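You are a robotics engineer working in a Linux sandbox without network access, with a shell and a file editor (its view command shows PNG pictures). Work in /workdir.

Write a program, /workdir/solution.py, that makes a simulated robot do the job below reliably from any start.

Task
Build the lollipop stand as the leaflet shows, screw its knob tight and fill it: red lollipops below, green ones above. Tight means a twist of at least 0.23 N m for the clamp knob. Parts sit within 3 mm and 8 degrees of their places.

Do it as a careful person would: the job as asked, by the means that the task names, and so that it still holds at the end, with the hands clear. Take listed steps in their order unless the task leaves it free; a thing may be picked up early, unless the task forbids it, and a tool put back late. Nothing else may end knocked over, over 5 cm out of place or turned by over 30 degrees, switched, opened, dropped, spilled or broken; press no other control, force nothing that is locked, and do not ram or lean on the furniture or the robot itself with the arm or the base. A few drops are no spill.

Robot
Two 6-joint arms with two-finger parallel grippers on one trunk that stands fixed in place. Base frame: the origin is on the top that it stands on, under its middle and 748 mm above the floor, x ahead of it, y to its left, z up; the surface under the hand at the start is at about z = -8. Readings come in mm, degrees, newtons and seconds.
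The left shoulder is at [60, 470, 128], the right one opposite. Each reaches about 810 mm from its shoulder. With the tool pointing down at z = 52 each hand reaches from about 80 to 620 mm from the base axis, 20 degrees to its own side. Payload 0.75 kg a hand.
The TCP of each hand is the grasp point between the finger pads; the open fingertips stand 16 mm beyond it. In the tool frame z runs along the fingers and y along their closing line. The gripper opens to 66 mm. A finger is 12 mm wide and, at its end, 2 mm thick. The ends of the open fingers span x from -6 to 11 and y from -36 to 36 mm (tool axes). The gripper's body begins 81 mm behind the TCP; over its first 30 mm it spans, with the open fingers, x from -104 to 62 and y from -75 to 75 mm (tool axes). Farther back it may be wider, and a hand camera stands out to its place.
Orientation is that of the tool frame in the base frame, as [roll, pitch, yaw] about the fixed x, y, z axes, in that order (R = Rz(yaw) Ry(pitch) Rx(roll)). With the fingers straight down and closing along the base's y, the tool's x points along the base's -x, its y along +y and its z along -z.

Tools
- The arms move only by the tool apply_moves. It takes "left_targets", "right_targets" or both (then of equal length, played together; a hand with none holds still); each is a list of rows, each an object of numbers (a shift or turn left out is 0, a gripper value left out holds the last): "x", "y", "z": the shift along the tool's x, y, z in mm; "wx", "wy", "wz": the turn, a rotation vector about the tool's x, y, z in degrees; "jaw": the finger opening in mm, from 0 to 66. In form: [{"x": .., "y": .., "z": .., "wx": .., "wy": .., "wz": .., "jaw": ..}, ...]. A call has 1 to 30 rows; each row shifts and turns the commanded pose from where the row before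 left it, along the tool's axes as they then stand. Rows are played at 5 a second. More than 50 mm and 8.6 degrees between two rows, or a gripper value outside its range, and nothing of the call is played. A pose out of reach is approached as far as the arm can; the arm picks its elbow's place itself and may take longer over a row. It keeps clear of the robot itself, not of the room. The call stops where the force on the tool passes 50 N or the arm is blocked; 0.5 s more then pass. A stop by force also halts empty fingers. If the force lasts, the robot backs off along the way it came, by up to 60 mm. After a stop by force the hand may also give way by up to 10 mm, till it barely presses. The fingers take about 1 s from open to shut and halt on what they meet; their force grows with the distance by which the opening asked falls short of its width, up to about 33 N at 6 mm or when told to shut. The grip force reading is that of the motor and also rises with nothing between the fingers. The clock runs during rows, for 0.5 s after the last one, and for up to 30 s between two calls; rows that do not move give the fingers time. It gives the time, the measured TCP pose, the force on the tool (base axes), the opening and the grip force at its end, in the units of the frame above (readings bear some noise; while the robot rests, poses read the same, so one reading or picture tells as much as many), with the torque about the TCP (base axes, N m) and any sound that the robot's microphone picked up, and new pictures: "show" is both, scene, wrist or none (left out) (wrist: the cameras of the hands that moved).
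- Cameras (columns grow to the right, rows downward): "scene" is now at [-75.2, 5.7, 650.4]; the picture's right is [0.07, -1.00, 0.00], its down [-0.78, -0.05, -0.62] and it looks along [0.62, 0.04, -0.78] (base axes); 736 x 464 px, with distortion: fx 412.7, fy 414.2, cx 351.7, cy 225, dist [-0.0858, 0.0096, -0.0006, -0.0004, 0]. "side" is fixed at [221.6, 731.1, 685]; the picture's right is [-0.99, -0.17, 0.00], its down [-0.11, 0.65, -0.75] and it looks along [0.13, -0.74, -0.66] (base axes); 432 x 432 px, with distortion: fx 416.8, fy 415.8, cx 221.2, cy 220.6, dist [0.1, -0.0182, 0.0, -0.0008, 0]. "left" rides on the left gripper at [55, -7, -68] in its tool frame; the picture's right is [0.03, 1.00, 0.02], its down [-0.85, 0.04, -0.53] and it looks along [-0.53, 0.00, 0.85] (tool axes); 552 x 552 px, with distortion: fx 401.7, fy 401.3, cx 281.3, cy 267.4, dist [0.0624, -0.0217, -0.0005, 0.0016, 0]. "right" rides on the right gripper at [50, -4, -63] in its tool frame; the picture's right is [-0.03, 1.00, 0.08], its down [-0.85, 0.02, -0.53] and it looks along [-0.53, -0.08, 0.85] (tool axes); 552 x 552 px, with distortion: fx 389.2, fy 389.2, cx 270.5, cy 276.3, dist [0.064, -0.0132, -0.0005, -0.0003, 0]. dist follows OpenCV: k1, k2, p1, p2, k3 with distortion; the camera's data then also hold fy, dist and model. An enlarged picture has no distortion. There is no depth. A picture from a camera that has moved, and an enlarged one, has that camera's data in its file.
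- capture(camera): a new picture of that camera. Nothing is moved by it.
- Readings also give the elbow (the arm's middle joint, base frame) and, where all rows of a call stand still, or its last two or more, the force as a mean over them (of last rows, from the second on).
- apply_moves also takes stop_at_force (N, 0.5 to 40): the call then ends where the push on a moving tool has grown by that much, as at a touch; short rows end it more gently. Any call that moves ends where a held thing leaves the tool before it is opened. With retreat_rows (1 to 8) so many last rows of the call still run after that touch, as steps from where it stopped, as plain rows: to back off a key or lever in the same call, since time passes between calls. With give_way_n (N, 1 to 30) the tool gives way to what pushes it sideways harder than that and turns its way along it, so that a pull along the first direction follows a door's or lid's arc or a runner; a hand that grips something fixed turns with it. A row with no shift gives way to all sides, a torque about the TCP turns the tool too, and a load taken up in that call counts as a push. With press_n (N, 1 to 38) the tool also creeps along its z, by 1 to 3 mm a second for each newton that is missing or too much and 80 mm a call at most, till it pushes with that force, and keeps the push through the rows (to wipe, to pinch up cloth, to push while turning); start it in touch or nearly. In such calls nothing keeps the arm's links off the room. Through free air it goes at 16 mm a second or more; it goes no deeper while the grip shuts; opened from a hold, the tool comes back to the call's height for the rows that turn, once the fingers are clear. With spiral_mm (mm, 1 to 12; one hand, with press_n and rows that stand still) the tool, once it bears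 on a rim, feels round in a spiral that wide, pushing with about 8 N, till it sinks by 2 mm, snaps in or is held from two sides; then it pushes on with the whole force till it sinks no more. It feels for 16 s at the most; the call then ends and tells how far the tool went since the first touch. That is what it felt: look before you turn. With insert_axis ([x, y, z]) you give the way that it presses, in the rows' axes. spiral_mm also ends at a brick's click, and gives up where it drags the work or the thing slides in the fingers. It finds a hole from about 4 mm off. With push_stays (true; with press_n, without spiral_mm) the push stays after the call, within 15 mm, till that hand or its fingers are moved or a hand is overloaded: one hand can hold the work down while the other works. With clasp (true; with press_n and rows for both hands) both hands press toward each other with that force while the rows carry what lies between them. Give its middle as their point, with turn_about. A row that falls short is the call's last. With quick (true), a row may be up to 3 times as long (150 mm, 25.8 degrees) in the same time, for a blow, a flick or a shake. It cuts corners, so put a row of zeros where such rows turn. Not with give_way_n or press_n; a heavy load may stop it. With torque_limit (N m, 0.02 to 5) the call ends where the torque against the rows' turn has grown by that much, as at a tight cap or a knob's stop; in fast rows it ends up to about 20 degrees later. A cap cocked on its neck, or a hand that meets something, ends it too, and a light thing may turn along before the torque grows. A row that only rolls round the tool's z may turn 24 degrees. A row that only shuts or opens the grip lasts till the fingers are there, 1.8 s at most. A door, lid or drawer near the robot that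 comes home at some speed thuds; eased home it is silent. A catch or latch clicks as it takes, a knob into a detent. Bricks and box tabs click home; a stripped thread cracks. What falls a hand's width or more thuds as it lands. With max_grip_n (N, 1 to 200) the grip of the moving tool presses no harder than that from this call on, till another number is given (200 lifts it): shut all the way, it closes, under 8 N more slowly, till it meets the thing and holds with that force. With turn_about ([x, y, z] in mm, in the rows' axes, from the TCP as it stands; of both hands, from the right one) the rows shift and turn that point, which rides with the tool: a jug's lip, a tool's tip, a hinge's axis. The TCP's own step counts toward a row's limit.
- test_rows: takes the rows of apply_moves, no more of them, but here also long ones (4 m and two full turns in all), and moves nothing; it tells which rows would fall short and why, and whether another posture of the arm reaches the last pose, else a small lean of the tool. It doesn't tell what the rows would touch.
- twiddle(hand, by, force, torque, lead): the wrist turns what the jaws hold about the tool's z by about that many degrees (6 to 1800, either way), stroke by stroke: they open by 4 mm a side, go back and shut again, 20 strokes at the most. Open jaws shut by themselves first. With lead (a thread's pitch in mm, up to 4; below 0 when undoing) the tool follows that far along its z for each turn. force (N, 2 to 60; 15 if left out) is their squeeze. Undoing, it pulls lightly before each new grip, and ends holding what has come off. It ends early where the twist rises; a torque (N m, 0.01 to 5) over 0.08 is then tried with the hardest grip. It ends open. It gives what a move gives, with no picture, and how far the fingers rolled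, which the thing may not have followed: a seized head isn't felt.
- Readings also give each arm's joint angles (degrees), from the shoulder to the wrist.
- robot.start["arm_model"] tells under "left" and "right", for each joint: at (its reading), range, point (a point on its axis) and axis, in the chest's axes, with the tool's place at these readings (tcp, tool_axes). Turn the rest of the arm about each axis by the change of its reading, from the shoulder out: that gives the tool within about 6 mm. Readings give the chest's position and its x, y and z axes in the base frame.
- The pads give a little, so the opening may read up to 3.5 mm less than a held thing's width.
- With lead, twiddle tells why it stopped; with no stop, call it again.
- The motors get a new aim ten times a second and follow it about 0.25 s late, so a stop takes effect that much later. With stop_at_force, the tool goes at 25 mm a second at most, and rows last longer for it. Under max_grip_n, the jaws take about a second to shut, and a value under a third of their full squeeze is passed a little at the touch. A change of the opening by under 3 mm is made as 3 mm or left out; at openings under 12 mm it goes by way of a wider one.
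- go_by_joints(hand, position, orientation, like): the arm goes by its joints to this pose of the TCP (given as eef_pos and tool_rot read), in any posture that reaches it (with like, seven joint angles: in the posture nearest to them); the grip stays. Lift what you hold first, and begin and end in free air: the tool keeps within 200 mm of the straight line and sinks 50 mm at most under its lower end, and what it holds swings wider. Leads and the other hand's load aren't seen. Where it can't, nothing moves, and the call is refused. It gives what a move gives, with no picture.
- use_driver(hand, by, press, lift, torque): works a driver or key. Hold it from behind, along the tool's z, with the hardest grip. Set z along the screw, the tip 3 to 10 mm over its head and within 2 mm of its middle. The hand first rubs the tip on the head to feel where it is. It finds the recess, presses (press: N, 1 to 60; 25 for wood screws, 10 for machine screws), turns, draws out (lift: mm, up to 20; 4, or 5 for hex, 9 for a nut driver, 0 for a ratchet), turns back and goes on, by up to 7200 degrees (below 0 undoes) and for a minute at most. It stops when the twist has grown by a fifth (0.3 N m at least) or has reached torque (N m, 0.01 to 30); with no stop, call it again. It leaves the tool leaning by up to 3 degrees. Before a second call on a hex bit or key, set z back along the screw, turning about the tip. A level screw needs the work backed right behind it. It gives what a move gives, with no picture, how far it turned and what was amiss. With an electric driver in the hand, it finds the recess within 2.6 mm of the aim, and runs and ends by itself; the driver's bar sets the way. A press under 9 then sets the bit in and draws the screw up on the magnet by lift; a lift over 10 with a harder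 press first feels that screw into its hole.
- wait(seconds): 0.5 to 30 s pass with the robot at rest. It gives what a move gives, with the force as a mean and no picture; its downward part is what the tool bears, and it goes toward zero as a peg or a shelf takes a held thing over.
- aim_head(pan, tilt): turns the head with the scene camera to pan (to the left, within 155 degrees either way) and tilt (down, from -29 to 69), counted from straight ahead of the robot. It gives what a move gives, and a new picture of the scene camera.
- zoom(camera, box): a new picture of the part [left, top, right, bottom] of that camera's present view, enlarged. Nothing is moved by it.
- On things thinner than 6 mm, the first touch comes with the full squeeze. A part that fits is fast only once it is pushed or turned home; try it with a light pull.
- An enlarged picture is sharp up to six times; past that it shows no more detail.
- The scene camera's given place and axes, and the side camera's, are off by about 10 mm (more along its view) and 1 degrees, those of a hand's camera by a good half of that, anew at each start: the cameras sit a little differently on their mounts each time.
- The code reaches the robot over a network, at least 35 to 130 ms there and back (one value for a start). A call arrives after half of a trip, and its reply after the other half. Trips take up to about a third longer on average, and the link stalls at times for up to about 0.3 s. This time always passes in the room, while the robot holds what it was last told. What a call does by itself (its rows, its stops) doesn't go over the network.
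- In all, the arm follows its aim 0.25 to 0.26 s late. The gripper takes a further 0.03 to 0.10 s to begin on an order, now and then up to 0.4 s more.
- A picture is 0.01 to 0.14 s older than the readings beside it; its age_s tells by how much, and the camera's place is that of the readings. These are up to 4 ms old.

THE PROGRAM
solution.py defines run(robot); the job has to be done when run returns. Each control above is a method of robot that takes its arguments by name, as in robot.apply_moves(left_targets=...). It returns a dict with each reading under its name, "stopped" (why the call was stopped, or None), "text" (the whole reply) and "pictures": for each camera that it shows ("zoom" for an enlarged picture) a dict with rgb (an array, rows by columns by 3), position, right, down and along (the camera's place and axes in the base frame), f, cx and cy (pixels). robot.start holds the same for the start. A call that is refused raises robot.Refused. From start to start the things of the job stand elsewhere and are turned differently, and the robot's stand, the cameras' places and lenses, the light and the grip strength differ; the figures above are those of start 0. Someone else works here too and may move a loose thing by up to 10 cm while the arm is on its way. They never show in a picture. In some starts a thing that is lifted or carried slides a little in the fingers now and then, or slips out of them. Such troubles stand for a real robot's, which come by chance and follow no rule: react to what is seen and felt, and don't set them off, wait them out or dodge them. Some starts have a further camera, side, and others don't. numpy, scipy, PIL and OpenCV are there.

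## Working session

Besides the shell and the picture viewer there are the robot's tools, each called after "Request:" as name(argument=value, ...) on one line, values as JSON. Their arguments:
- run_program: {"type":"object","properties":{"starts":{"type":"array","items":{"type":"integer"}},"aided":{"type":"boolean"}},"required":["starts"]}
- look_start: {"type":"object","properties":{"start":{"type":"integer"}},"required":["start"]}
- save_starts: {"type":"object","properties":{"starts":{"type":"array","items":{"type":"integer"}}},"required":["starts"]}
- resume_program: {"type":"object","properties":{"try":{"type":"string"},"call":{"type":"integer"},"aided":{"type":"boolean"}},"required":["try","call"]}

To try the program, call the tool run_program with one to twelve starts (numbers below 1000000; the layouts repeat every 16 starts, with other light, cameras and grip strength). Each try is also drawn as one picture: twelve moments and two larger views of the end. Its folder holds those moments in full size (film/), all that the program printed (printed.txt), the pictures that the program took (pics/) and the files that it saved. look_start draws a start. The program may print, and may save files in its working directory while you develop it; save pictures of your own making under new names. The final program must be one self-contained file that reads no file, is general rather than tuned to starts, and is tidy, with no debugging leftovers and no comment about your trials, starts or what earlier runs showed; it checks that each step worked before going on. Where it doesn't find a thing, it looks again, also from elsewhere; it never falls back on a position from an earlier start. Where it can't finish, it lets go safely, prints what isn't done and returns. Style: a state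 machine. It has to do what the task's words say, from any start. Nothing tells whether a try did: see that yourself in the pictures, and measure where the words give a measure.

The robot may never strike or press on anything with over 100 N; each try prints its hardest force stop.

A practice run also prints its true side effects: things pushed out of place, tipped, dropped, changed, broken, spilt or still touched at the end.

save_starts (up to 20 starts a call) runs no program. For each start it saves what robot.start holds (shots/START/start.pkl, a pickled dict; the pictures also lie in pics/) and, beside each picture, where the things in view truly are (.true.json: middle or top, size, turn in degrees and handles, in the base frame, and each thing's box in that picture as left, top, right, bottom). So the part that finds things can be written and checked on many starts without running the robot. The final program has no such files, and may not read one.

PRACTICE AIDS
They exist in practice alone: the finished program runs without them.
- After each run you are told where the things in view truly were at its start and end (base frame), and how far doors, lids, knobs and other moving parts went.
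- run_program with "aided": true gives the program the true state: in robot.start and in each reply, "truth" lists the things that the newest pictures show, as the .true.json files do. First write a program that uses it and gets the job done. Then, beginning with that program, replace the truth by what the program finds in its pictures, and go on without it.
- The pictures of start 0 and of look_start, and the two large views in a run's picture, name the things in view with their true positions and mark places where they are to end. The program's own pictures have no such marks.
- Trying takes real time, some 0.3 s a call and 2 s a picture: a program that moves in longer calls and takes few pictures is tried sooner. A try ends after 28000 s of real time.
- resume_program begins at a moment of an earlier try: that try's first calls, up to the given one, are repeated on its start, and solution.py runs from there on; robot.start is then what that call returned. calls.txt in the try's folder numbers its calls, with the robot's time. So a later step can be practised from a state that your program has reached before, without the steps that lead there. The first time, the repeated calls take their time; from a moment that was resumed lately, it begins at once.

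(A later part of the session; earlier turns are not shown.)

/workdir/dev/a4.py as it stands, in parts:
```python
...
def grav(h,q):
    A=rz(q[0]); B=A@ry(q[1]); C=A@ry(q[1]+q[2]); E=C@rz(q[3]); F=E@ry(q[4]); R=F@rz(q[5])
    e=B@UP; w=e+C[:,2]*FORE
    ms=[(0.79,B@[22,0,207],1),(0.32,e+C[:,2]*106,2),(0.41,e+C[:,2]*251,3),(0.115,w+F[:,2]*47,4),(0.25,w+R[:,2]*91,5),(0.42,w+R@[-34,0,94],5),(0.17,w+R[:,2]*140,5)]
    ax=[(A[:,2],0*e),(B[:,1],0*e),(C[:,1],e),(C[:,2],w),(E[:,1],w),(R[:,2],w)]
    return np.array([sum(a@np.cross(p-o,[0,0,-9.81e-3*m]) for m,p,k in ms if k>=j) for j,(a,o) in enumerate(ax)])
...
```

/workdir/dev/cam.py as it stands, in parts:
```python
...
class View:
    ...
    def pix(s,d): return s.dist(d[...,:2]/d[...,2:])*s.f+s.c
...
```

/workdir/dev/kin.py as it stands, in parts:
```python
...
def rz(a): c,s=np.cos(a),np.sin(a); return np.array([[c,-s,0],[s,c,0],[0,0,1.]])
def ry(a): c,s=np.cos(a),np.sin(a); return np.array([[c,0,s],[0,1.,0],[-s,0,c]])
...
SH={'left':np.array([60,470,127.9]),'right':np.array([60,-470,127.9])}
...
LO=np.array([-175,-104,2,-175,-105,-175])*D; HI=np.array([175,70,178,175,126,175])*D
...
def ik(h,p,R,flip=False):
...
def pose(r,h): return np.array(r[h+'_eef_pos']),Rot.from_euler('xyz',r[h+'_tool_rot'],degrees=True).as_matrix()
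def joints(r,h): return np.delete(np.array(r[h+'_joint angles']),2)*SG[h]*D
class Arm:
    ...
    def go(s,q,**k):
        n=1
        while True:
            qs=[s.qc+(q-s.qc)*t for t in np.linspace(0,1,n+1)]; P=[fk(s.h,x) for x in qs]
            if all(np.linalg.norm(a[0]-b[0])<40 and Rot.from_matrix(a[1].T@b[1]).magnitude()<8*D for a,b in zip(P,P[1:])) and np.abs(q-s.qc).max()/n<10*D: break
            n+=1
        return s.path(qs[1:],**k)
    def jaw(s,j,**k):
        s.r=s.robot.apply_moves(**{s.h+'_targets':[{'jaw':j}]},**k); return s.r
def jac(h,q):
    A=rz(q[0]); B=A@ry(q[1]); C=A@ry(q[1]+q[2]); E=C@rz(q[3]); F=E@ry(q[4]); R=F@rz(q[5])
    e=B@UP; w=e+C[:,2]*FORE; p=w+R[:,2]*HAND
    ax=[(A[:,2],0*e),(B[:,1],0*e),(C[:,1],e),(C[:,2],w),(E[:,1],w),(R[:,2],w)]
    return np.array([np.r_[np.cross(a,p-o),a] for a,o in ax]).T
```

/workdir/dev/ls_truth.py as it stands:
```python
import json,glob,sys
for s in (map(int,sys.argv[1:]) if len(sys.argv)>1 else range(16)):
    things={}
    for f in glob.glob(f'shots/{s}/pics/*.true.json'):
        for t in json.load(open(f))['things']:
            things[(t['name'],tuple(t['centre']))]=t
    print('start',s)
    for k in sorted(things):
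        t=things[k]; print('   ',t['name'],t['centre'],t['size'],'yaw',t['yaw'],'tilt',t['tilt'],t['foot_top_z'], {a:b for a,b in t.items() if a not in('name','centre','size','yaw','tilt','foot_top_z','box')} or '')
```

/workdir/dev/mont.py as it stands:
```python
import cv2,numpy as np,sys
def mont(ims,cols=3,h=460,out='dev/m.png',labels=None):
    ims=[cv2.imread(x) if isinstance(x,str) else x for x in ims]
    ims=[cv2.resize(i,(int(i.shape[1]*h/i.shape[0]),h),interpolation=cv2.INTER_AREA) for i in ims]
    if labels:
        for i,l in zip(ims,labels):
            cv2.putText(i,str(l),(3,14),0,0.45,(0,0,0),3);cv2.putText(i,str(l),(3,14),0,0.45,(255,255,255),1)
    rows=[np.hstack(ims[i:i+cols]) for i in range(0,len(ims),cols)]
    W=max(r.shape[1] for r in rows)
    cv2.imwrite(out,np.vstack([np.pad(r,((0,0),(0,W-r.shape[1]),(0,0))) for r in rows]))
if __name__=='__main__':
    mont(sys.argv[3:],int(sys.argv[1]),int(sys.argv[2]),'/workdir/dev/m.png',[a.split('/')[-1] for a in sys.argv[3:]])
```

Request:
run_program(starts=[1,4])

```text
start 1: the program ran to its end; ended at 276 s after 176 calls; force stops 0; side effects: none; picture: runs/007_start1/film.png
truly, at the start (base frame, mm): large tier middle [171.0, 301.0, 6.0], turned -102.0 degrees; small tier middle [156.0, -27.0, 6.0], turned 27.0 degrees; spacer sleeve middle [70.0, -274.0, 13.0], turned -40.0 degrees; red lollipop middle [71.0, 129.0, 1.0], turned 108.0 degrees; green lollipop middle [392.0, 245.0, 9.0], turned -80.0 degrees; green lollipop middle [616.0, 427.0, 1.0], turned -91.0 degrees; red lollipop middle [348.0, 68.0, 7.0], turned -147.0 degrees; green lollipop middle [602.0, 149.0, 28.0], turned 45.0 degrees; red lollipop middle [295.0, -94.0, 1.0], turned 32.0 degrees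; green lollipop middle [149.0, 145.0, 1.0], turned -21.0 degrees; red lollipop middle [508.0, 4.0, 1.0], turned -4.0 degrees; clamp knob middle [292.0, -224.0, 6.0], turned 35.0 degrees; lollipop holder middle [434.0, 288.0, 11.0], turned -96.0 degrees; lollipop holder middle [375.0, -108.0, 14.0], turned -92.0 degrees
truly, at the end (base frame, mm): large tier middle [171.0, 301.0, 6.0], turned -102.0 degrees; small tier middle [156.0, -27.0, 6.0], turned 27.0 degrees; spacer sleeve middle [70.0, -274.0, 13.0], turned -40.0 degrees; red lollipop middle [71.0, 129.0, 1.0], turned 108.0 degrees; green lollipop middle [392.0, 245.0, 9.0], turned -80.0 degrees; green lollipop middle [616.0, 427.0, 1.0], turned -91.0 degrees; red lollipop middle [348.0, 68.0, 7.0], turned -147.0 degrees; green lollipop middle [602.0, 149.0, 28.0], turned 45.0 degrees; red lollipop middle [295.0, -94.0, 1.0], turned 32.0 degrees; green lollipop middle [149.0, 145.0, 1.0], turned -21.0 degrees; red lollipop middle [508.0, 4.0, 1.0], turned -4.0 degrees; clamp knob middle [292.0, -224.0, 6.0], turned 35.0 degrees; lollipop holder middle [434.0, 288.0, 11.0], turned -96.0 degrees; lollipop stand foot middle [295.0, 107.0, 66.0], turned -89.0 degrees; lollipop holder middle [375.0, -108.0, 14.0], turned -92.0 degrees
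1.4 0.7917969226837158 None
2.8 0.8383140563964844 None
69.8 0.9983117580413818 None
71.4 1.232445240020752 None
139.1 1.3982367515563965 None
141.1 1.2265288829803467 None
208.5 1.3146774768829346 None
210.6 1.2913551330566406 None

start 4: the program ran to its end; ended at 265 s after 176 calls; force stops 0; side effects: none; picture: runs/007_start4/film.png
truly, at the start (base frame, mm): large tier middle [117.0, 250.0, 11.0], turned -70.0 degrees; small tier middle [213.0, -91.0, 11.0], turned 152.0 degrees; spacer sleeve middle [438.0, -171.0, 18.0], turned -178.0 degrees; red lollipop middle [477.0, 284.0, 6.0], turned 153.0 degrees; green lollipop middle [421.0, 144.0, 10.0], turned 10.0 degrees; green lollipop middle [328.0, 277.0, 6.0], turned 33.0 degrees; red lollipop middle [476.0, 335.0, 6.0], turned 113.0 degrees; green lollipop middle [410.0, -13.0, 6.0], turned 151.0 degrees; red lollipop middle [473.0, -42.0, 6.0], turned 133.0 degrees; green lollipop middle [266.0, -251.0, 6.0], turned -66.0 degrees; red lollipop middle [459.0, -7.0, 6.0], turned -171.0 degrees; clamp knob middle [197.0, -290.0, 11.0], turned 77.0 degrees; lollipop stand foot middle [285.0, 59.0, 74.0], turned -79.0 degrees; lollipop holder middle [375.0, -149.0, 16.0], turned -92.0 degrees; leaflet middle [634.0, -51.0, 140.0], turned -83.0 degrees; lollipop holder middle [417.0, 262.0, 19.0], turned -77.0 degrees
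truly, at the end (base frame, mm): large tier middle [117.0, 250.0, 11.0], turned -70.0 degrees; small tier middle [213.0, -91.0, 11.0], turned 152.0 degrees; spacer sleeve middle [438.0, -171.0, 18.0], turned -178.0 degrees; red lollipop middle [477.0, 284.0, 6.0], turned 153.0 degrees; green lollipop middle [421.0, 144.0, 10.0], turned 10.0 degrees; green lollipop middle [328.0, 277.0, 6.0], turned 33.0 degrees; red lollipop middle [476.0, 335.0, 6.0], turned 113.0 degrees; green lollipop middle [410.0, -13.0, 6.0], turned 151.0 degrees; red lollipop middle [473.0, -42.0, 6.0], turned 133.0 degrees; green lollipop middle [266.0, -251.0, 6.0], turned -66.0 degrees; red lollipop middle [459.0, -7.0, 6.0], turned -171.0 degrees; clamp knob middle [197.0, -290.0, 11.0], turned 77.0 degrees; lollipop holder middle [417.0, 262.0, 19.0], turned -77.0 degrees; lollipop holder middle [375.0, -149.0, 16.0], turned -92.0 degrees; lollipop stand foot middle [285.0, 59.0, 74.0], turned -79.0 degrees
1.0 0.6188833713531494 None
3.1 1.251279592514038 None
67.3 1.2235126495361328 None
68.9 0.9156877994537354 None
133.6 1.3721990585327148 None
135.6 1.1671640872955322 None
200.8 1.3908734321594238 None
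202.8 1.1756906509399414 None
```

```bash
cd /workdir/dev; cat > a5.py <<'E'
from kin import *
import glob
np.set_printoptions(precision=2,suppress=True,linewidth=200,floatmode='fixed',sign=' ')
for f in sorted(glob.glob('../runs/007*/log.pkl')):
    log=pickle.load(open(f,'rb'))
    for h in SH:
        tag=np.array([l[0] for l in log]); C=np.array([l[1][h] for l in log]); Q=np.array([ik(h,*pose(l[2],h)) for l in log])
        T=[]
        for l,q in zip(log,Q):
            r=l[2]; F=np.array(r[h+'_force']); R=pose(r,h)[1]; M=np.array(r[h+'_ft_torque'])+np.cross(-R[:,2]*HAND/1000,F)
            T.append(jac(h,q).T@np.r_[F/1000,M])
        T=np.array(T); E=(Q-C)/D; dQ=np.r_[np.zeros((1,6)),np.diff(Q,axis=0)]/D
        print(f,h)
        for j in range(6):
            k=np.polyfit(T[:,j],E[:,j],1); o=f'  j{j} deg/Nm {k[0]:.2f} off {k[1]:.2f} res {np.std(E[:,j]-np.polyval(k,T[:,j])):.3f}'
            for t in('big','bigz','small'):
                m=(tag==t)&(abs(dQ[:,j])>0.15); s=np.sign(dQ[m,j]); k=np.polyfit(s,E[m,j],1); o+=f' | {t} d {-k[0]:.2f} b {k[1]:.2f} res {np.std(E[m,j]-np.polyval(k,s)):.3f}'
            m=(tag=='big')&(abs(dQ[:,j])>0.15); s=np.sign(dQ[m,j]); k=np.polyfit(s,T[m,j],1)
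            print(o,'| dith %.2f %.3f'%(E[tag=='dith',j].mean(),E[tag=='dith',j].std()),'| fr %.2f %.2f %.2f'%(-k[0],k[1],np.std(T[m,j]-np.polyval(k,s))))
        if h=='right':
            print(E[tag=='gbj']); print(np.c_[E[tag=='dith'],T[tag=='dith']])
E
python3 a5.py
```

```text
../runs/007_start1/log.pkl left
  j0 deg/Nm 0.36 off 0.03 res 0.168 | big d 0.17 b 0.01 res 0.112 | bigz d 0.15 b 0.03 res 0.118 | small d 0.10 b 0.04 res 0.081 | dith 0.06 0.068 | fr 0.13 -0.00 0.13
  j1 deg/Nm 0.40 off 0.51 res 0.248 | big d 0.51 b 0.65 res 0.304 | bigz d 0.56 b 0.70 res 0.293 | small d 0.54 b 0.71 res 0.256 | dith 0.66 0.272 | fr 1.24 0.36 0.43
  j2 deg/Nm 0.39 off 0.43 res 0.171 | big d 0.47 b 0.43 res 0.226 | bigz d 0.49 b 0.50 res 0.174 | small d 0.31 b 0.46 res 0.231 | dith 0.52 0.072 | fr 1.05 0.14 0.42
  j3 deg/Nm 1.79 off 0.01 res 0.196 | big d 0.19 b -0.00 res 0.210 | bigz d 0.15 b -0.01 res 0.209 | small d 0.12 b 0.05 res 0.182 | dith 0.05 0.142 | fr 0.09 0.00 0.03
  j4 deg/Nm 0.70 off -0.02 res 0.187 | big d 0.20 b 0.04 res 0.159 | bigz d 0.20 b -0.03 res 0.171 | small d 0.16 b -0.07 res 0.221 | dith -0.04 0.171 | fr 0.22 0.01 0.10
  j5 deg/Nm 0.52 off 0.03 res 0.204 | big d 0.10 b -0.01 res 0.203 | bigz d 0.14 b 0.01 res 0.149 | small d 0.07 b 0.03 res 0.187 | dith 0.05 0.170 | fr 0.01 0.01 0.04
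../runs/007_start1/log.pkl right
  j0 deg/Nm 0.20 off -0.00 res 0.167 | big d 0.17 b -0.02 res 0.100 | bigz d 0.14 b 0.02 res 0.109 | small d 0.12 b -0.01 res 0.107 | dith -0.00 0.131 | fr 0.08 -0.02 0.21
  j1 deg/Nm 0.45 off 0.47 res 0.257 | big d 0.49 b 0.68 res 0.383 | bigz d 0.50 b 0.66 res 0.329 | small d 0.82 b 1.07 res 0.092 | dith 0.61 0.330 | fr 1.15 0.37 0.61
  j2 deg/Nm 0.38 off 0.42 res 0.170 | big d 0.46 b 0.44 res 0.148 | bigz d 0.43 b 0.49 res 0.203 | small d 0.37 b 0.44 res 0.191 | dith 0.52 0.091 | fr 1.09 0.13 0.23
  j3 deg/Nm 2.07 off -0.04 res 0.199 | big d 0.20 b -0.03 res 0.211 | bigz d 0.13 b -0.03 res 0.204 | small d 0.13 b -0.03 res 0.164 | dith -0.11 0.156 | fr 0.08 0.00 0.02
  j4 deg/Nm 0.76 off -0.02 res 0.165 | big d 0.19 b 0.01 res 0.160 | bigz d 0.19 b -0.05 res 0.156 | small d 0.15 b -0.00 res 0.163 | dith -0.07 0.122 | fr 0.21 -0.01 0.09
  j5 deg/Nm 1.57 off 0.02 res 0.236 | big d 0.16 b 0.00 res 0.185 | bigz d 0.20 b -0.03 res 0.217 | small d 0.05 b -0.05 res 0.148 | dith 0.06 0.161 | fr 0.01 -0.00 0.04
[[-0.09  1.23  0.90 -0.17 -0.14 -0.12]
 [ 0.13  1.28 -0.29 -0.62  0.57  0.22]
 [-0.06  0.30  1.02  0.26 -0.31 -0.12]
 [ 0.17  0.52  0.11 -0.36  0.03  0.35]]
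[[-0.17  0.59  0.64 -0.03 -0.08 -0.13 -0.11  0.35  0.05  0.06  0.25 -0.03]
 [-0.13  0.69  0.60  0.10 -0.15  0.04  0.15  0.97  0.16 -0.09  0.10  0.00]
 [-0.23  0.72  0.58  0.01 -0.21 -0.01 -0.03  0.38  0.59  0.09 -0.17 -0.02]
 [-0.22  0.59  0.56 -0.16 -0.14 -0.11 -0.30  0.49  0.23  0.06  0.01 -0.02]
 [ 0.24  0.61  0.40 -0.43 -0.10  0.30 -0.02  0.87 -0.27 -0.07  0.31 -0.01]
 [ 0.03  0.50  0.53 -0.24 -0.15  0.34 -0.16  0.84  0.37 -0.07 -0.12  0.01]
 [-0.04  0.55  0.42 -0.22  0.19 -0.02  0.06  0.41 -0.23 -0.11  0.24 -0.07]
 [ 0.11  0.59  0.45 -0.30  0.07  0.08 -0.03  0.25 -0.09 -0.10  0.04 -0.05]
 [ 0.04  1.01  0.68  0.08 -0.20  0.05 -0.20  0.79  0.04 -0.06 -0.13  0.05]
 [ 0.09  1.06  0.41  0.07  0.13 -0.27  0.40  0.18  0.81  0.02  0.02  0.02]
 [ 0.12  1.17  0.64  0.01 -0.24 -0.02  0.22  0.42  0.34 -0.07 -0.28  0.05]
 [ 0.14  1.07  0.57  0.07 -0.08  0.04 -0.03  0.24  0.55 -0.05 -0.22  0.04]
 [ 0.06  0.33  0.43 -0.21 -0.09  0.26  0.25  0.84 -0.35  0.03  0.15  0.03]
 [-0.07  0.19  0.46 -0.25  0.10 -0.01  0.02 -0.07  0.45  0.02  0.01  0.02]
 [-0.02 -0.00  0.44 -0.11 -0.05  0.11 -0.03 -0.42  0.10  0.05 -0.21 -0.00]
 [-0.03  0.16  0.47 -0.23 -0.05  0.25  0.03  0.69 -0.16  0.09  0.16  0.03]]
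../runs/007_start4/log.pkl left
  j0 deg/Nm 0.26 off 0.03 res 0.146 | big d 0.12 b 0.01 res 0.124 | bigz d 0.10 b 0.05 res 0.111 | small d 0.13 b 0.04 res 0.109 | dith 0.06 0.054 | fr 0.07 0.00 0.17
  j1 deg/Nm 0.42 off 0.48 res 0.211 | big d 0.48 b 0.65 res 0.301 | bigz d 0.48 b 0.74 res 0.310 | small d 0.58 b 0.65 res 0.195 | dith 0.65 0.252 | fr 1.13 0.46 0.45
  j2 deg/Nm 0.39 off 0.42 res 0.171 | big d 0.46 b 0.48 res 0.213 | bigz d 0.44 b 0.45 res 0.163 | small d 0.40 b 0.51 res 0.116 | dith 0.55 0.093 | fr 1.09 0.18 0.36
  j3 deg/Nm 1.76 off 0.06 res 0.199 | big d 0.21 b 0.08 res 0.198 | bigz d 0.18 b 0.03 res 0.175 | small d 0.12 b 0.00 res 0.212 | dith -0.01 0.153 | fr 0.09 -0.00 0.03
  j4 deg/Nm 0.68 off -0.03 res 0.185 | big d 0.16 b -0.02 res 0.168 | bigz d 0.12 b -0.02 res 0.171 | small d 0.14 b 0.00 res 0.187 | dith -0.06 0.122 | fr 0.16 0.01 0.06
  j5 deg/Nm 1.13 off -0.01 res 0.197 | big d 0.13 b -0.04 res 0.180 | bigz d 0.09 b 0.02 res 0.149 | small d 0.03 b -0.02 res 0.187 | dith 0.00 0.116 | fr 0.01 0.00 0.04
../runs/007_start4/log.pkl right
  j0 deg/Nm 0.16 off 0.01 res 0.151 | big d 0.12 b 0.03 res 0.113 | bigz d 0.11 b 0.02 res 0.116 | small d 0.05 b -0.06 res 0.095 | dith -0.00 0.119 | fr 0.06 -0.01 0.16
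  j1 deg/Nm 0.43 off 0.44 res 0.253 | big d 0.51 b 0.61 res 0.329 | bigz d 0.55 b 0.67 res 0.370 | small d 0.85 b 1.04 res 0.148 | dith 0.67 0.299 | fr 1.27 0.44 0.44
  j2 deg/Nm 0.39 off 0.42 res 0.177 | big d 0.40 b 0.48 res 0.160 | bigz d 0.37 b 0.51 res 0.132 | small d 0.17 b 0.30 res 0.255 | dith 0.50 0.114 | fr 0.89 0.16 0.31
  j3 deg/Nm 1.77 off -0.05 res 0.221 | big d 0.20 b -0.07 res 0.242 | bigz d 0.15 b -0.07 res 0.219 | small d 0.12 b -0.05 res 0.175 | dith -0.05 0.151 | fr 0.10 -0.00 0.03
  j4 deg/Nm 0.75 off -0.02 res 0.158 | big d 0.20 b -0.02 res 0.170 | bigz d 0.16 b -0.04 res 0.153 | small d 0.13 b 0.06 res 0.129 | dith -0.07 0.081 | fr 0.21 0.00 0.05
  j5 deg/Nm 1.18 off 0.02 res 0.234 | big d 0.16 b 0.06 res 0.188 | bigz d 0.08 b -0.01 res 0.209 | small d 0.03 b -0.02 res 0.228 | dith -0.01 0.159 | fr 0.01 -0.00 0.04
[[ 0.19  1.13  0.16 -0.09  0.07  0.18]
 [ 0.05  1.12  0.10 -0.43  0.37  0.31]
 [-0.15  0.17  1.01  0.45 -0.43 -0.26]
 [ 0.37  0.89 -0.08 -0.50  0.31  0.46]]
[[-0.12  0.69  0.53 -0.04 -0.07 -0.28 -0.16  0.06  0.24  0.02 -0.26 -0.03]
 [-0.15  0.64  0.52 -0.09 -0.14 -0.09 -0.15 -0.08  0.02  0.03 -0.24 -0.00]
 [-0.24  0.57  0.71  0.06 -0.10 -0.02 -0.06 -0.56  0.54  0.10 -0.05 -0.02]
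 [-0.13  0.68  0.59 -0.06 -0.10 -0.31 -0.32  0.31 -0.42  0.09  0.14 -0.01]
 [ 0.15  0.65  0.31 -0.27  0.10  0.16 -0.26  0.57 -0.20 -0.02  0.26 -0.01]
 [ 0.10  0.53  0.56 -0.20 -0.13  0.05  0.19  0.68  0.20 -0.12 -0.24 -0.09]
 [ 0.18  0.64  0.26 -0.31  0.04  0.17 -0.01  0.89 -0.65  0.00 -0.05  0.03]
 [-0.02  0.58  0.51 -0.07 -0.02 -0.22  0.02  0.06 -0.54 -0.12  0.13 -0.02]
 [ 0.03  1.12  0.34  0.18 -0.15 -0.09 -0.13  1.60 -0.21  0.10  0.22 -0.04]
 [ 0.04  0.95  0.59  0.18 -0.18 -0.05 -0.27  0.46  0.59 -0.12 -0.12  0.07]
 [ 0.09  1.22  0.44  0.20  0.01 -0.04 -0.28  0.73  0.22  0.10  0.14 -0.03]
 [ 0.13  1.18  0.52  0.10 -0.11 -0.07 -0.02  1.49 -0.21  0.08  0.24 -0.05]
 [ 0.02  0.32  0.61 -0.12 -0.14  0.19  0.06  0.64  0.42 -0.01 -0.04 -0.00]
 [ 0.02  0.38  0.47 -0.14 -0.09  0.21  0.22  0.59  0.01 -0.01  0.23  0.03]
 [ 0.02  0.19  0.49 -0.12 -0.11  0.14 -0.09  0.61  0.38  0.09 -0.11 -0.01]
 [-0.15  0.35  0.46 -0.06  0.08  0.04  0.10  0.59  0.22  0.02  0.12 -0.03]]
```

```bash
cd /workdir/dev; sed -n '/^def grav/,/^    return/p' a4.py >> kin.py; cat > a6.py <<'E'
from kin import *
import glob
np.set_printoptions(precision=2,suppress=True,linewidth=200,floatmode='fixed',sign=' ')
ALL={}
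for f in sorted(glob.glob('../runs/007*/log.pkl')):
    log=pickle.load(open(f,'rb'))
    for h in SH:
        tag=np.array([l[0] for l in log]); C=np.array([l[1][h] for l in log]); Q=np.array([(ik(h,*pose(l[2],h))+joints(l[2],h))/2 for l in log])
        G=np.array([grav(h,q) for q in Q]); E=(Q-C)/D; dQ=np.r_[np.zeros((1,6)),np.diff(Q,axis=0)]/D; dC=np.r_[np.zeros((1,6)),np.diff(C,axis=0)]/D
        seg=np.cumsum(tag=='gbj')-1
        m=np.isin(tag,['big','bigz','pre']); RES=np.zeros_like(E)
        print(f,h)
        for j in range(6):
            A=np.c_[G[:,j],-np.tanh(dQ[:,j]/0.1),dQ[:,j],np.ones(len(E))]; mm=m&(abs(dQ[:,j])>.15)
            k=np.linalg.lstsq(A[mm],E[mm,j],rcond=None)[0]; RES[:,j]=E[:,j]-A@k
            per=np.arange(0.08,1.2,0.0001); pw=np.abs(np.exp(2j*np.pi*np.outer(1/per,C[mm,j]/D))@RES[mm,j])/mm.sum()*2
            print('  ',j,k*[10,1,1,1],'res %.3f'%RES[mm,j].std(),'period %.4f amp %.3f'%(per[pw.argmax()],pw.max()))
        X=np.array([np.kron(np.eye(2),rz(-q[0]))@jac(h,q)@e*D for q,e in zip(Q,RES)]); X[:,3:]/=D
        mm=m&(abs(dQ[:,1:3])>.15).all(1)
        print('  cart',X[mm].std(0)); ALL[f,h]=RES,mm
ks=list(ALL)
for a,b in((0,2),(1,3)):
    m=ALL[ks[a]][1]; print([round(np.corrcoef(ALL[ks[a]][0][m,j],ALL[ks[b]][0][m,j])[0,1],2) for j in range(6)])
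print(np.corrcoef(RES[mm].T))
E
python3 a6.py
```

```text
../runs/007_start1/log.pkl left
   0 [ 0.00  0.17  0.00  0.03] res 0.112 period 0.2160 amp 0.059
   1 [ 1.20  0.57  0.01  0.11] res 0.196 period 0.1409 amp 0.140
   2 [ 1.20  0.44 -0.02 -0.02] res 0.186 period 0.1390 amp 0.100
   3 [ 5.28  0.11 -0.02 -0.03] res 0.119 period 0.1451 amp 0.070
   4 [ 2.67  0.14 -0.03 -0.00] res 0.153 period 0.1317 amp 0.081
   5 [ 5.03  0.09 -0.01  0.04] res 0.178 period 0.7949 amp 0.095
  cart [ 0.63  0.44  1.12  0.11  0.24  0.15]
../runs/007_start1/log.pkl right
   0 [ 0.00  0.14 -0.01 -0.01] res 0.109 period 0.1458 amp 0.062
   1 [ 1.30  0.50 -0.01  0.04] res 0.233 period 0.5603 amp 0.136
   2 [ 1.50  0.43 -0.01 -0.15] res 0.173 period 0.1230 amp 0.090
   3 [ 4.88  0.15 -0.01  0.01] res 0.139 period 0.3966 amp 0.069
   4 [ 1.50  0.12 -0.04 -0.02] res 0.156 period 0.1623 amp 0.091
   5 [ 9.51  0.15 -0.01 -0.05] res 0.197 period 0.3834 amp 0.115
  cart [ 0.70  0.44  1.23  0.13  0.26  0.14]
../runs/007_start4/log.pkl left
   0 [ 0.00  0.12  0.00  0.03] res 0.114 period 0.4869 amp 0.073
   1 [ 1.26  0.48 -0.00  0.11] res 0.187 period 0.1417 amp 0.110
   2 [-2.35  0.41 -0.03  1.48] res 0.180 period 0.2011 amp 0.105
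   3 [ 4.48  0.16 -0.01  0.03] res 0.121 period 0.0915 amp 0.061
   4 [ 4.39  0.10 -0.02 -0.05] res 0.164 period 0.4332 amp 0.082
   5 [ 9.92  0.12  0.00  0.03] res 0.149 period 0.3379 amp 0.079
  cart [ 0.67  0.53  1.12  0.11  0.21  0.14]
../runs/007_start4/log.pkl right
   0 [ 0.00  0.12  0.01  0.01] res 0.118 period 0.2420 amp 0.060
   1 [ 1.34  0.58  0.01 -0.00] res 0.207 period 0.1917 amp 0.139
   2 [ 0.03  0.37 -0.01  0.48] res 0.144 period 0.1646 amp 0.081
   3 [ 5.95  0.16 -0.01 -0.02] res 0.139 period 0.1197 amp 0.071
   4 [ 1.47  0.15 -0.02 -0.02] res 0.157 period 0.1641 amp 0.081
   5 [13.17  0.09 -0.02 -0.02] res 0.193 period 0.1331 amp 0.098
  cart [ 0.45  0.54  1.04  0.12  0.24  0.15]
[np.float64(0.05), np.float64(0.65), np.float64(0.22), np.float64(0.15), np.float64(0.16), np.float64(0.01)]
[np.float64(0.17), np.float64(0.6), np.float64(0.08), np.float64(0.04), np.float64(0.24), np.float64(0.27)]
[[ 1.00  0.04 -0.08 -0.52 -0.22  0.56]
 [ 0.04  1.00 -0.52  0.02  0.52 -0.22]
 [-0.08 -0.52  1.00 -0.02 -0.71 -0.06]
 [-0.52  0.02 -0.02  1.00  0.20 -0.43]
 [-0.22  0.52 -0.71  0.20  1.00 -0.23]
 [ 0.56 -0.22 -0.06 -0.43 -0.23  1.00]]
```

```bash
cd /workdir; cat dev/kin.py > solution.py; sed -n '/^class View/,/^def score/p' dev/cam.py | head -n -1 >> solution.py; cat >> solution.py <<'E'
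def run(robot):
    log=[]
    r=robot.aim_head(pan=0,tilt=60); sv=View(r['pictures']['scene'])
    A={h:Arm(robot,h) for h in SH}
    park=np.array([0,-25,90,0,100,0])*D
    for h in A:
        q=A[h].qc.copy(); q[1:5]=park[1:5]; A[h].go(q); A[h].go(park)
    def zoom(P,w):
        u,v=sv.pix(sv.R.T@(P-sv.t)); w=w*sv.f[0]/np.linalg.norm(P-sv.t)
        return robot.zoom(camera='scene',box=[int(max(u-w,0)),int(max(v-w,0)),int(min(u+w,736)),int(min(v+w,464))])
    for h,a in A.items():
        s=1 if h=='left' else -1
        a.go(ik(h,np.array([250,s*330,200.]),ry(np.pi+0.3)))
        for j in (66,50,35,20,0):
            r=a.jaw(j,show='wrist'); log.append(('jaw',h,j,r,robot.zoom(camera=h,box=[100,60,450,410])))
        if h=='right':
            a.jaw(30)
            C=np.array([230,-130,300.]); v=(C-sv.t)/np.linalg.norm(C-sv.t)
            z=np.array([0.3,1,0.]); z-=v*(z@v); z/=np.linalg.norm(z)
            for roll in (-180,-135,-90,-45,0,45,90,135):
                R=np.array([v,np.cross(z,v),z]).T@rz(roll*D); p=C+z*80; q=ik(h,p,R)
                print(roll,q/D)
                if (q<LO+3*D).any() or (q>HI-3*D).any(): continue
                r=a.go(q); log.append(('hand',h,roll,r,zoom(C,140),zoom(p-z*25,50)))
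        a.go(park)
    pickle.dump(log,open('log.pkl','wb'))
E
```

```text
(no output)
```

Request:
run_program(starts=[3,14,6])

```text
start 3: the program ran to its end; ended at 62 s after 55 calls; force stops 0; side effects: none; picture: runs/008_start3/film.png
truly, at the start (base frame, mm): large tier middle [135.0, 247.0, 8.0], turned -16.0 degrees; small tier middle [233.0, -121.0, 8.0], turned -7.0 degrees; spacer sleeve middle [93.0, -101.0, 14.0], turned 22.0 degrees; red lollipop middle [409.0, 348.0, 2.0], turned -150.0 degrees; green lollipop middle [112.0, 61.0, 2.0], turned 149.0 degrees; green lollipop middle [338.0, 161.0, 2.0], turned 38.0 degrees; red lollipop middle [331.0, 9.0, 2.0], turned -91.0 degrees; green lollipop middle [319.0, -315.0, 2.0], turned -17.0 degrees; red lollipop middle [424.0, 102.0, 2.0], turned 109.0 degrees; green lollipop middle [367.0, -308.0, 2.0], turned -123.0 degrees; red lollipop middle [201.0, -387.0, 2.0], turned -12.0 degrees; clamp knob middle [397.0, -91.0, 8.0], turned -134.0 degrees; lollipop stand foot middle [237.0, 30.0, 67.0], turned -42.0 degrees; lollipop holder middle [335.0, -171.0, 12.0], turned -86.0 degrees; lollipop holder middle [361.0, 257.0, 12.0], turned -69.0 degrees; leaflet middle [594.0, 57.0, 120.0], turned -86.0 degrees
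truly, at the end (base frame, mm): large tier middle [135.0, 247.0, 8.0], turned -16.0 degrees; small tier middle [233.0, -121.0, 8.0], turned -7.0 degrees; spacer sleeve middle [93.0, -101.0, 14.0], turned 22.0 degrees; red lollipop middle [409.0, 348.0, 2.0], turned -150.0 degrees; green lollipop middle [112.0, 61.0, 2.0], turned 149.0 degrees; green lollipop middle [338.0, 161.0, 2.0], turned 38.0 degrees; red lollipop middle [331.0, 9.0, 2.0], turned -91.0 degrees; green lollipop middle [319.0, -315.0, 2.0], turned -17.0 degrees; red lollipop middle [424.0, 102.0, 2.0], turned 109.0 degrees; green lollipop middle [367.0, -308.0, 2.0], turned -123.0 degrees; red lollipop middle [201.0, -387.0, 2.0], turned -12.0 degrees; clamp knob middle [397.0, -91.0, 8.0], turned -134.0 degrees; lollipop holder middle [361.0, 257.0, 12.0], turned -69.0 degrees
-180 [ 60.23781743 -13.02399732 128.21390381 154.63752868  24.42397161
 -22.35413205]
-135 [ 60.23781743 -13.02399732 128.21390381 154.63752868  24.42397161
  22.64586795]
-90 [ 60.23781743 -13.02399732 128.21390381 154.63752868  24.42397161
  67.64586795]
-45 [ 60.23781743 -13.02399732 128.21390381 154.63752868  24.42397161
 112.64586795]
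0 [ 60.23781743 -13.02399732 128.21390381 154.63752868  24.42397161
 157.64586795]
45 [  60.23781743  -13.02399732  128.21390381  154.63752868   24.42397161
 -157.35413205]
90 [  60.23781743  -13.02399732  128.21390381  154.63752868   24.42397161
 -112.35413205]
135 [ 60.23781743 -13.02399732 128.21390381 154.63752868  24.42397161
 -67.35413205]

start 14: the program ran to its end; ended at 61 s after 55 calls; force stops 0; side effects: none; picture: runs/008_start14/film.png
truly, at the start (base frame, mm): large tier middle [152.0, 193.0, 5.0], turned 151.0 degrees; small tier middle [182.0, -217.0, 5.0], turned -100.0 degrees; spacer sleeve middle [451.0, -361.0, 12.0], turned 25.0 degrees; red lollipop middle [226.0, 143.0, 0.0], turned -70.0 degrees; green lollipop middle [453.0, 68.0, 0.0], turned 52.0 degrees; green lollipop middle [344.0, 153.0, 0.0], turned -9.0 degrees; red lollipop middle [324.0, -88.0, 0.0], turned -88.0 degrees; green lollipop middle [477.0, -3.0, 0.0], turned -146.0 degrees; red lollipop middle [441.0, -94.0, 0.0], turned 117.0 degrees; green lollipop middle [562.0, -119.0, 4.0], turned 15.0 degrees; red lollipop middle [386.0, -433.0, 0.0], turned 84.0 degrees; clamp knob middle [494.0, -71.0, 5.0], turned -64.0 degrees; lollipop holder middle [405.0, 218.0, 10.0], turned -94.0 degrees; lollipop holder middle [392.0, -211.0, 10.0], turned -84.0 degrees; lollipop stand foot middle [297.0, 3.0, 65.0], turned -131.0 degrees; leaflet middle [659.0, -42.0, 131.0], turned -79.0 degrees
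truly, at the end (base frame, mm): large tier middle [152.0, 193.0, 5.0], turned 151.0 degrees; small tier middle [182.0, -217.0, 5.0], turned -100.0 degrees; spacer sleeve middle [451.0, -361.0, 12.0], turned 25.0 degrees; red lollipop middle [226.0, 143.0, 0.0], turned -70.0 degrees; green lollipop middle [453.0, 68.0, 0.0], turned 52.0 degrees; green lollipop middle [344.0, 153.0, 0.0], turned -9.0 degrees; red lollipop middle [324.0, -88.0, 0.0], turned -88.0 degrees; green lollipop middle [477.0, -3.0, 0.0], turned -146.0 degrees; red lollipop middle [441.0, -94.0, 0.0], turned 117.0 degrees; green lollipop middle [562.0, -119.0, 4.0], turned 15.0 degrees; red lollipop middle [386.0, -433.0, 0.0], turned 84.0 degrees; clamp knob middle [494.0, -71.0, 5.0], turned -64.0 degrees; lollipop holder middle [392.0, -211.0, 10.0], turned -84.0 degrees; lollipop holder middle [405.0, 218.0, 10.0], turned -94.0 degrees
-180 [ 60.23671283 -13.02328937 128.21463344 154.63402703  24.42959681
 -22.35930709]
-135 [ 60.23671283 -13.02328937 128.21463344 154.63402703  24.42959681
  22.64069291]
-90 [ 60.23671283 -13.02328937 128.21463344 154.63402703  24.42959681
  67.64069291]
-45 [ 60.23671283 -13.02328937 128.21463344 154.63402703  24.42959681
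 112.64069291]
0 [ 60.23671283 -13.02328937 128.21463344 154.63402703  24.42959681
 157.64069291]
45 [  60.23671283  -13.02328937  128.21463344  154.63402703   24.42959681
 -157.35930709]
90 [  60.23671283  -13.02328937  128.21463344  154.63402703   24.42959681
 -112.35930709]
135 [ 60.23671283 -13.02328937 128.21463344 154.63402703  24.42959681
 -67.35930709]

start 6: the program ran to its end; ended at 60 s after 55 calls; force stops 0; side effects: none; picture: runs/008_start6/film.png
truly, at the start (base frame, mm): large tier middle [233.0, 160.0, 8.0], turned 170.0 degrees; small tier middle [204.0, -205.0, 8.0], turned 130.0 degrees; spacer sleeve middle [359.0, -303.0, 14.0], turned 18.0 degrees; red lollipop middle [510.0, 224.0, 2.0], turned -35.0 degrees; green lollipop middle [408.0, 185.0, 6.0], turned 12.0 degrees; green lollipop middle [193.0, -59.0, 2.0], turned -47.0 degrees; red lollipop middle [467.0, 52.0, 2.0], turned 25.0 degrees; green lollipop middle [552.0, -233.0, 2.0], turned 127.0 degrees; red lollipop middle [162.0, 1.0, 2.0], turned 58.0 degrees; green lollipop middle [447.0, -80.0, 2.0], turned 24.0 degrees; red lollipop middle [226.0, -322.0, 2.0], turned -100.0 degrees; clamp knob middle [371.0, -438.0, 8.0], turned -94.0 degrees; lollipop stand foot middle [329.0, -78.0, 66.0], turned -128.0 degrees; lollipop holder middle [432.0, -268.0, 12.0], turned -83.0 degrees; lollipop holder middle [400.0, 97.0, 15.0], turned -156.0 degrees; leaflet middle [689.0, -52.0, 136.0], turned -87.0 degrees
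truly, at the end (base frame, mm): large tier middle [233.0, 160.0, 8.0], turned 170.0 degrees; small tier middle [204.0, -205.0, 8.0], turned 130.0 degrees; spacer sleeve middle [359.0, -303.0, 14.0], turned 18.0 degrees; red lollipop middle [510.0, 224.0, 2.0], turned -35.0 degrees; green lollipop middle [408.0, 185.0, 6.0], turned 12.0 degrees; green lollipop middle [193.0, -59.0, 2.0], turned -47.0 degrees; red lollipop middle [467.0, 52.0, 2.0], turned 25.0 degrees; green lollipop middle [552.0, -233.0, 2.0], turned 127.0 degrees; red lollipop middle [162.0, 1.0, 2.0], turned 58.0 degrees; green lollipop middle [447.0, -80.0, 2.0], turned 24.0 degrees; red lollipop middle [226.0, -322.0, 2.0], turned -100.0 degrees; clamp knob middle [371.0, -438.0, 8.0], turned -94.0 degrees; lollipop holder middle [432.0, -268.0, 12.0], turned -83.0 degrees
-180 [ 60.2374415  -13.02393932 128.21384548 154.63482357  24.42443642
 -22.34324397]
-135 [ 60.2374415  -13.02393932 128.21384548 154.63482357  24.42443642
  22.65675603]
-90 [ 60.2374415  -13.02393932 128.21384548 154.63482357  24.42443642
  67.65675603]
-45 [ 60.2374415  -13.02393932 128.21384548 154.63482357  24.42443642
 112.65675603]
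0 [ 60.2374415  -13.02393932 128.21384548 154.63482357  24.42443642
 157.65675603]
45 [  60.2374415   -13.02393932  128.21384548  154.63482357   24.42443642
 -157.34324397]
90 [  60.2374415   -13.02393932  128.21384548  154.63482357   24.42443642
 -112.34324397]
135 [ 60.2374415  -13.02393932 128.21384548 154.63482357  24.42443642
 -67.34324397]
```

Request:
save_starts(starts=[16,17,26,42,32])

```text
shots/16: start.pkl, pics/000_scene.true.json, pics/000_right.true.json, pics/000_left.true.json, pics/000_side.true.json
shots/17: start.pkl, pics/000_scene.true.json, pics/000_right.true.json, pics/000_left.true.json, pics/000_side.true.json
shots/26: start.pkl, pics/000_scene.true.json, pics/000_right.true.json, pics/000_left.true.json, pics/000_side.true.json
start 42: the simulator could not run this start; take another
shots/32: start.pkl, pics/000_scene.true.json, pics/000_right.true.json, pics/000_left.true.json, pics/000_side.true.json
```

```bash
cd /workdir; python3 dev/ls_truth.py 16 26 | cut -c1-110 | awk '{$1=$1};1' | sed 's/\.0//g'; python3 dev/mont.py 2 400 shots/{0,16,32,26}/pics/000_scene.png; cp dev/m.png dev/m1.png; cd dev; python3 -c "
import pickle,numpy as np
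from mont import mont
log=pickle.load(open('../runs/008_start14/log.pkl','rb'))
H=[l for l in log if l[0]=='hand']
g=lambda im:(255*(im[...,::-1]/255.)**0.55).astype(np.uint8)
mont([g(H[i][k]['pictures']['zoom']['rgb']) for i in (2,4) for k in (4,5)],2,461)
"
```

```text
start 16
clamp knob [464, -139, 5] [30, 30, 26] yaw -52 tilt 0 [-8, 18]
green lollipop [180, -260, 0] [24, 23, 79] yaw -102 tilt 81 [-17, 17]
green lollipop [333, 255, 0] [24, 23, 79] yaw 136 tilt 81 [-21, 21]
green lollipop [466, 115, 0] [24, 23, 79] yaw -18 tilt 81 [-17, 17]
green lollipop [506, 303, 0] [24, 23, 79] yaw 124 tilt 81 [-21, 21]
large tier [223, 253, 5] [144, 144, 26] yaw -149 tilt 0 [-8, 18]
leaflet [645, 149, 122] [412, 189, 260] yaw -99 tilt 0 [-8, 252]
lollipop holder [398, -161, 12] [194, 41, 34] yaw -91 tilt 90 [-8, 33]
lollipop holder [432, 242, 9] [194, 41, 34] yaw -91 tilt 0 [-8, 26]
lollipop stand foot [288, 43, 63] [118, 118, 142] yaw -122 tilt 0 [-8, 134]
red lollipop [374, -258, 0] [24, 23, 79] yaw 173 tilt 81 [-17, 17]
red lollipop [410, 33, 0] [24, 23, 79] yaw 115 tilt 81 [-21, 21]
red lollipop [414, 115, 4] [24, 23, 79] yaw 125 tilt 90 [-11, 19]
red lollipop [496, -66, 0] [24, 23, 79] yaw 155 tilt 81 [-22, 22]
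small tier [241, -82, 5] [87, 87, 26] yaw 125 tilt 0 [-8, 18]
spacer sleeve [293, -345, 12] [26, 25, 39] yaw 152 tilt 0 [-8, 31]
start 26
clamp knob [434, -209, 12] [33, 33, 29] yaw 117 tilt 0 [-3, 26]
green lollipop [120, -210, 6] [27, 26, 88] yaw -39 tilt 81 [-14, 25]
green lollipop [407, -102, 10] [27, 26, 88] yaw -69 tilt 90 [-3, 23]
green lollipop [434, 20, 6] [27, 26, 88] yaw 152 tilt 81 [-19, 31]
green lollipop [479, 306, 6] [27, 26, 88] yaw -141 tilt 81 [-14, 25]
large tier [157, 194, 12] [161, 161, 29] yaw -167 tilt 0 [-3, 26]
leaflet [617, 65, 123] [400, 183, 252] yaw -92 tilt 0 [-3, 250]
lollipop holder [353, -174, 16] [217, 45, 38] yaw -77 tilt 0 [-3, 35]
lollipop holder [381, 230, 16] [217, 45, 38] yaw -58 tilt 0 [-3, 35]
lollipop stand foot [271, 14, 77] [132, 132, 159] yaw -104 tilt 0 [-3, 156]
red lollipop [95, -79, 6] [27, 26, 88] yaw 88 tilt 81 [-19, 31]
red lollipop [258, -398, 6] [27, 26, 88] yaw 104 tilt 81 [-14, 25]
red lollipop [359, 85, 6] [27, 26, 88] yaw 109 tilt 81 [-19, 31]
red lollipop [375, 8, 6] [27, 26, 88] yaw 154 tilt 81 [-18, 29]
small tier [238, -236, 12] [97, 97, 29] yaw 73 tilt 0 [-3, 26]
spacer sleeve [368, -375, 19] [29, 27, 43] yaw -90 tilt 0 [-3, 41]
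```

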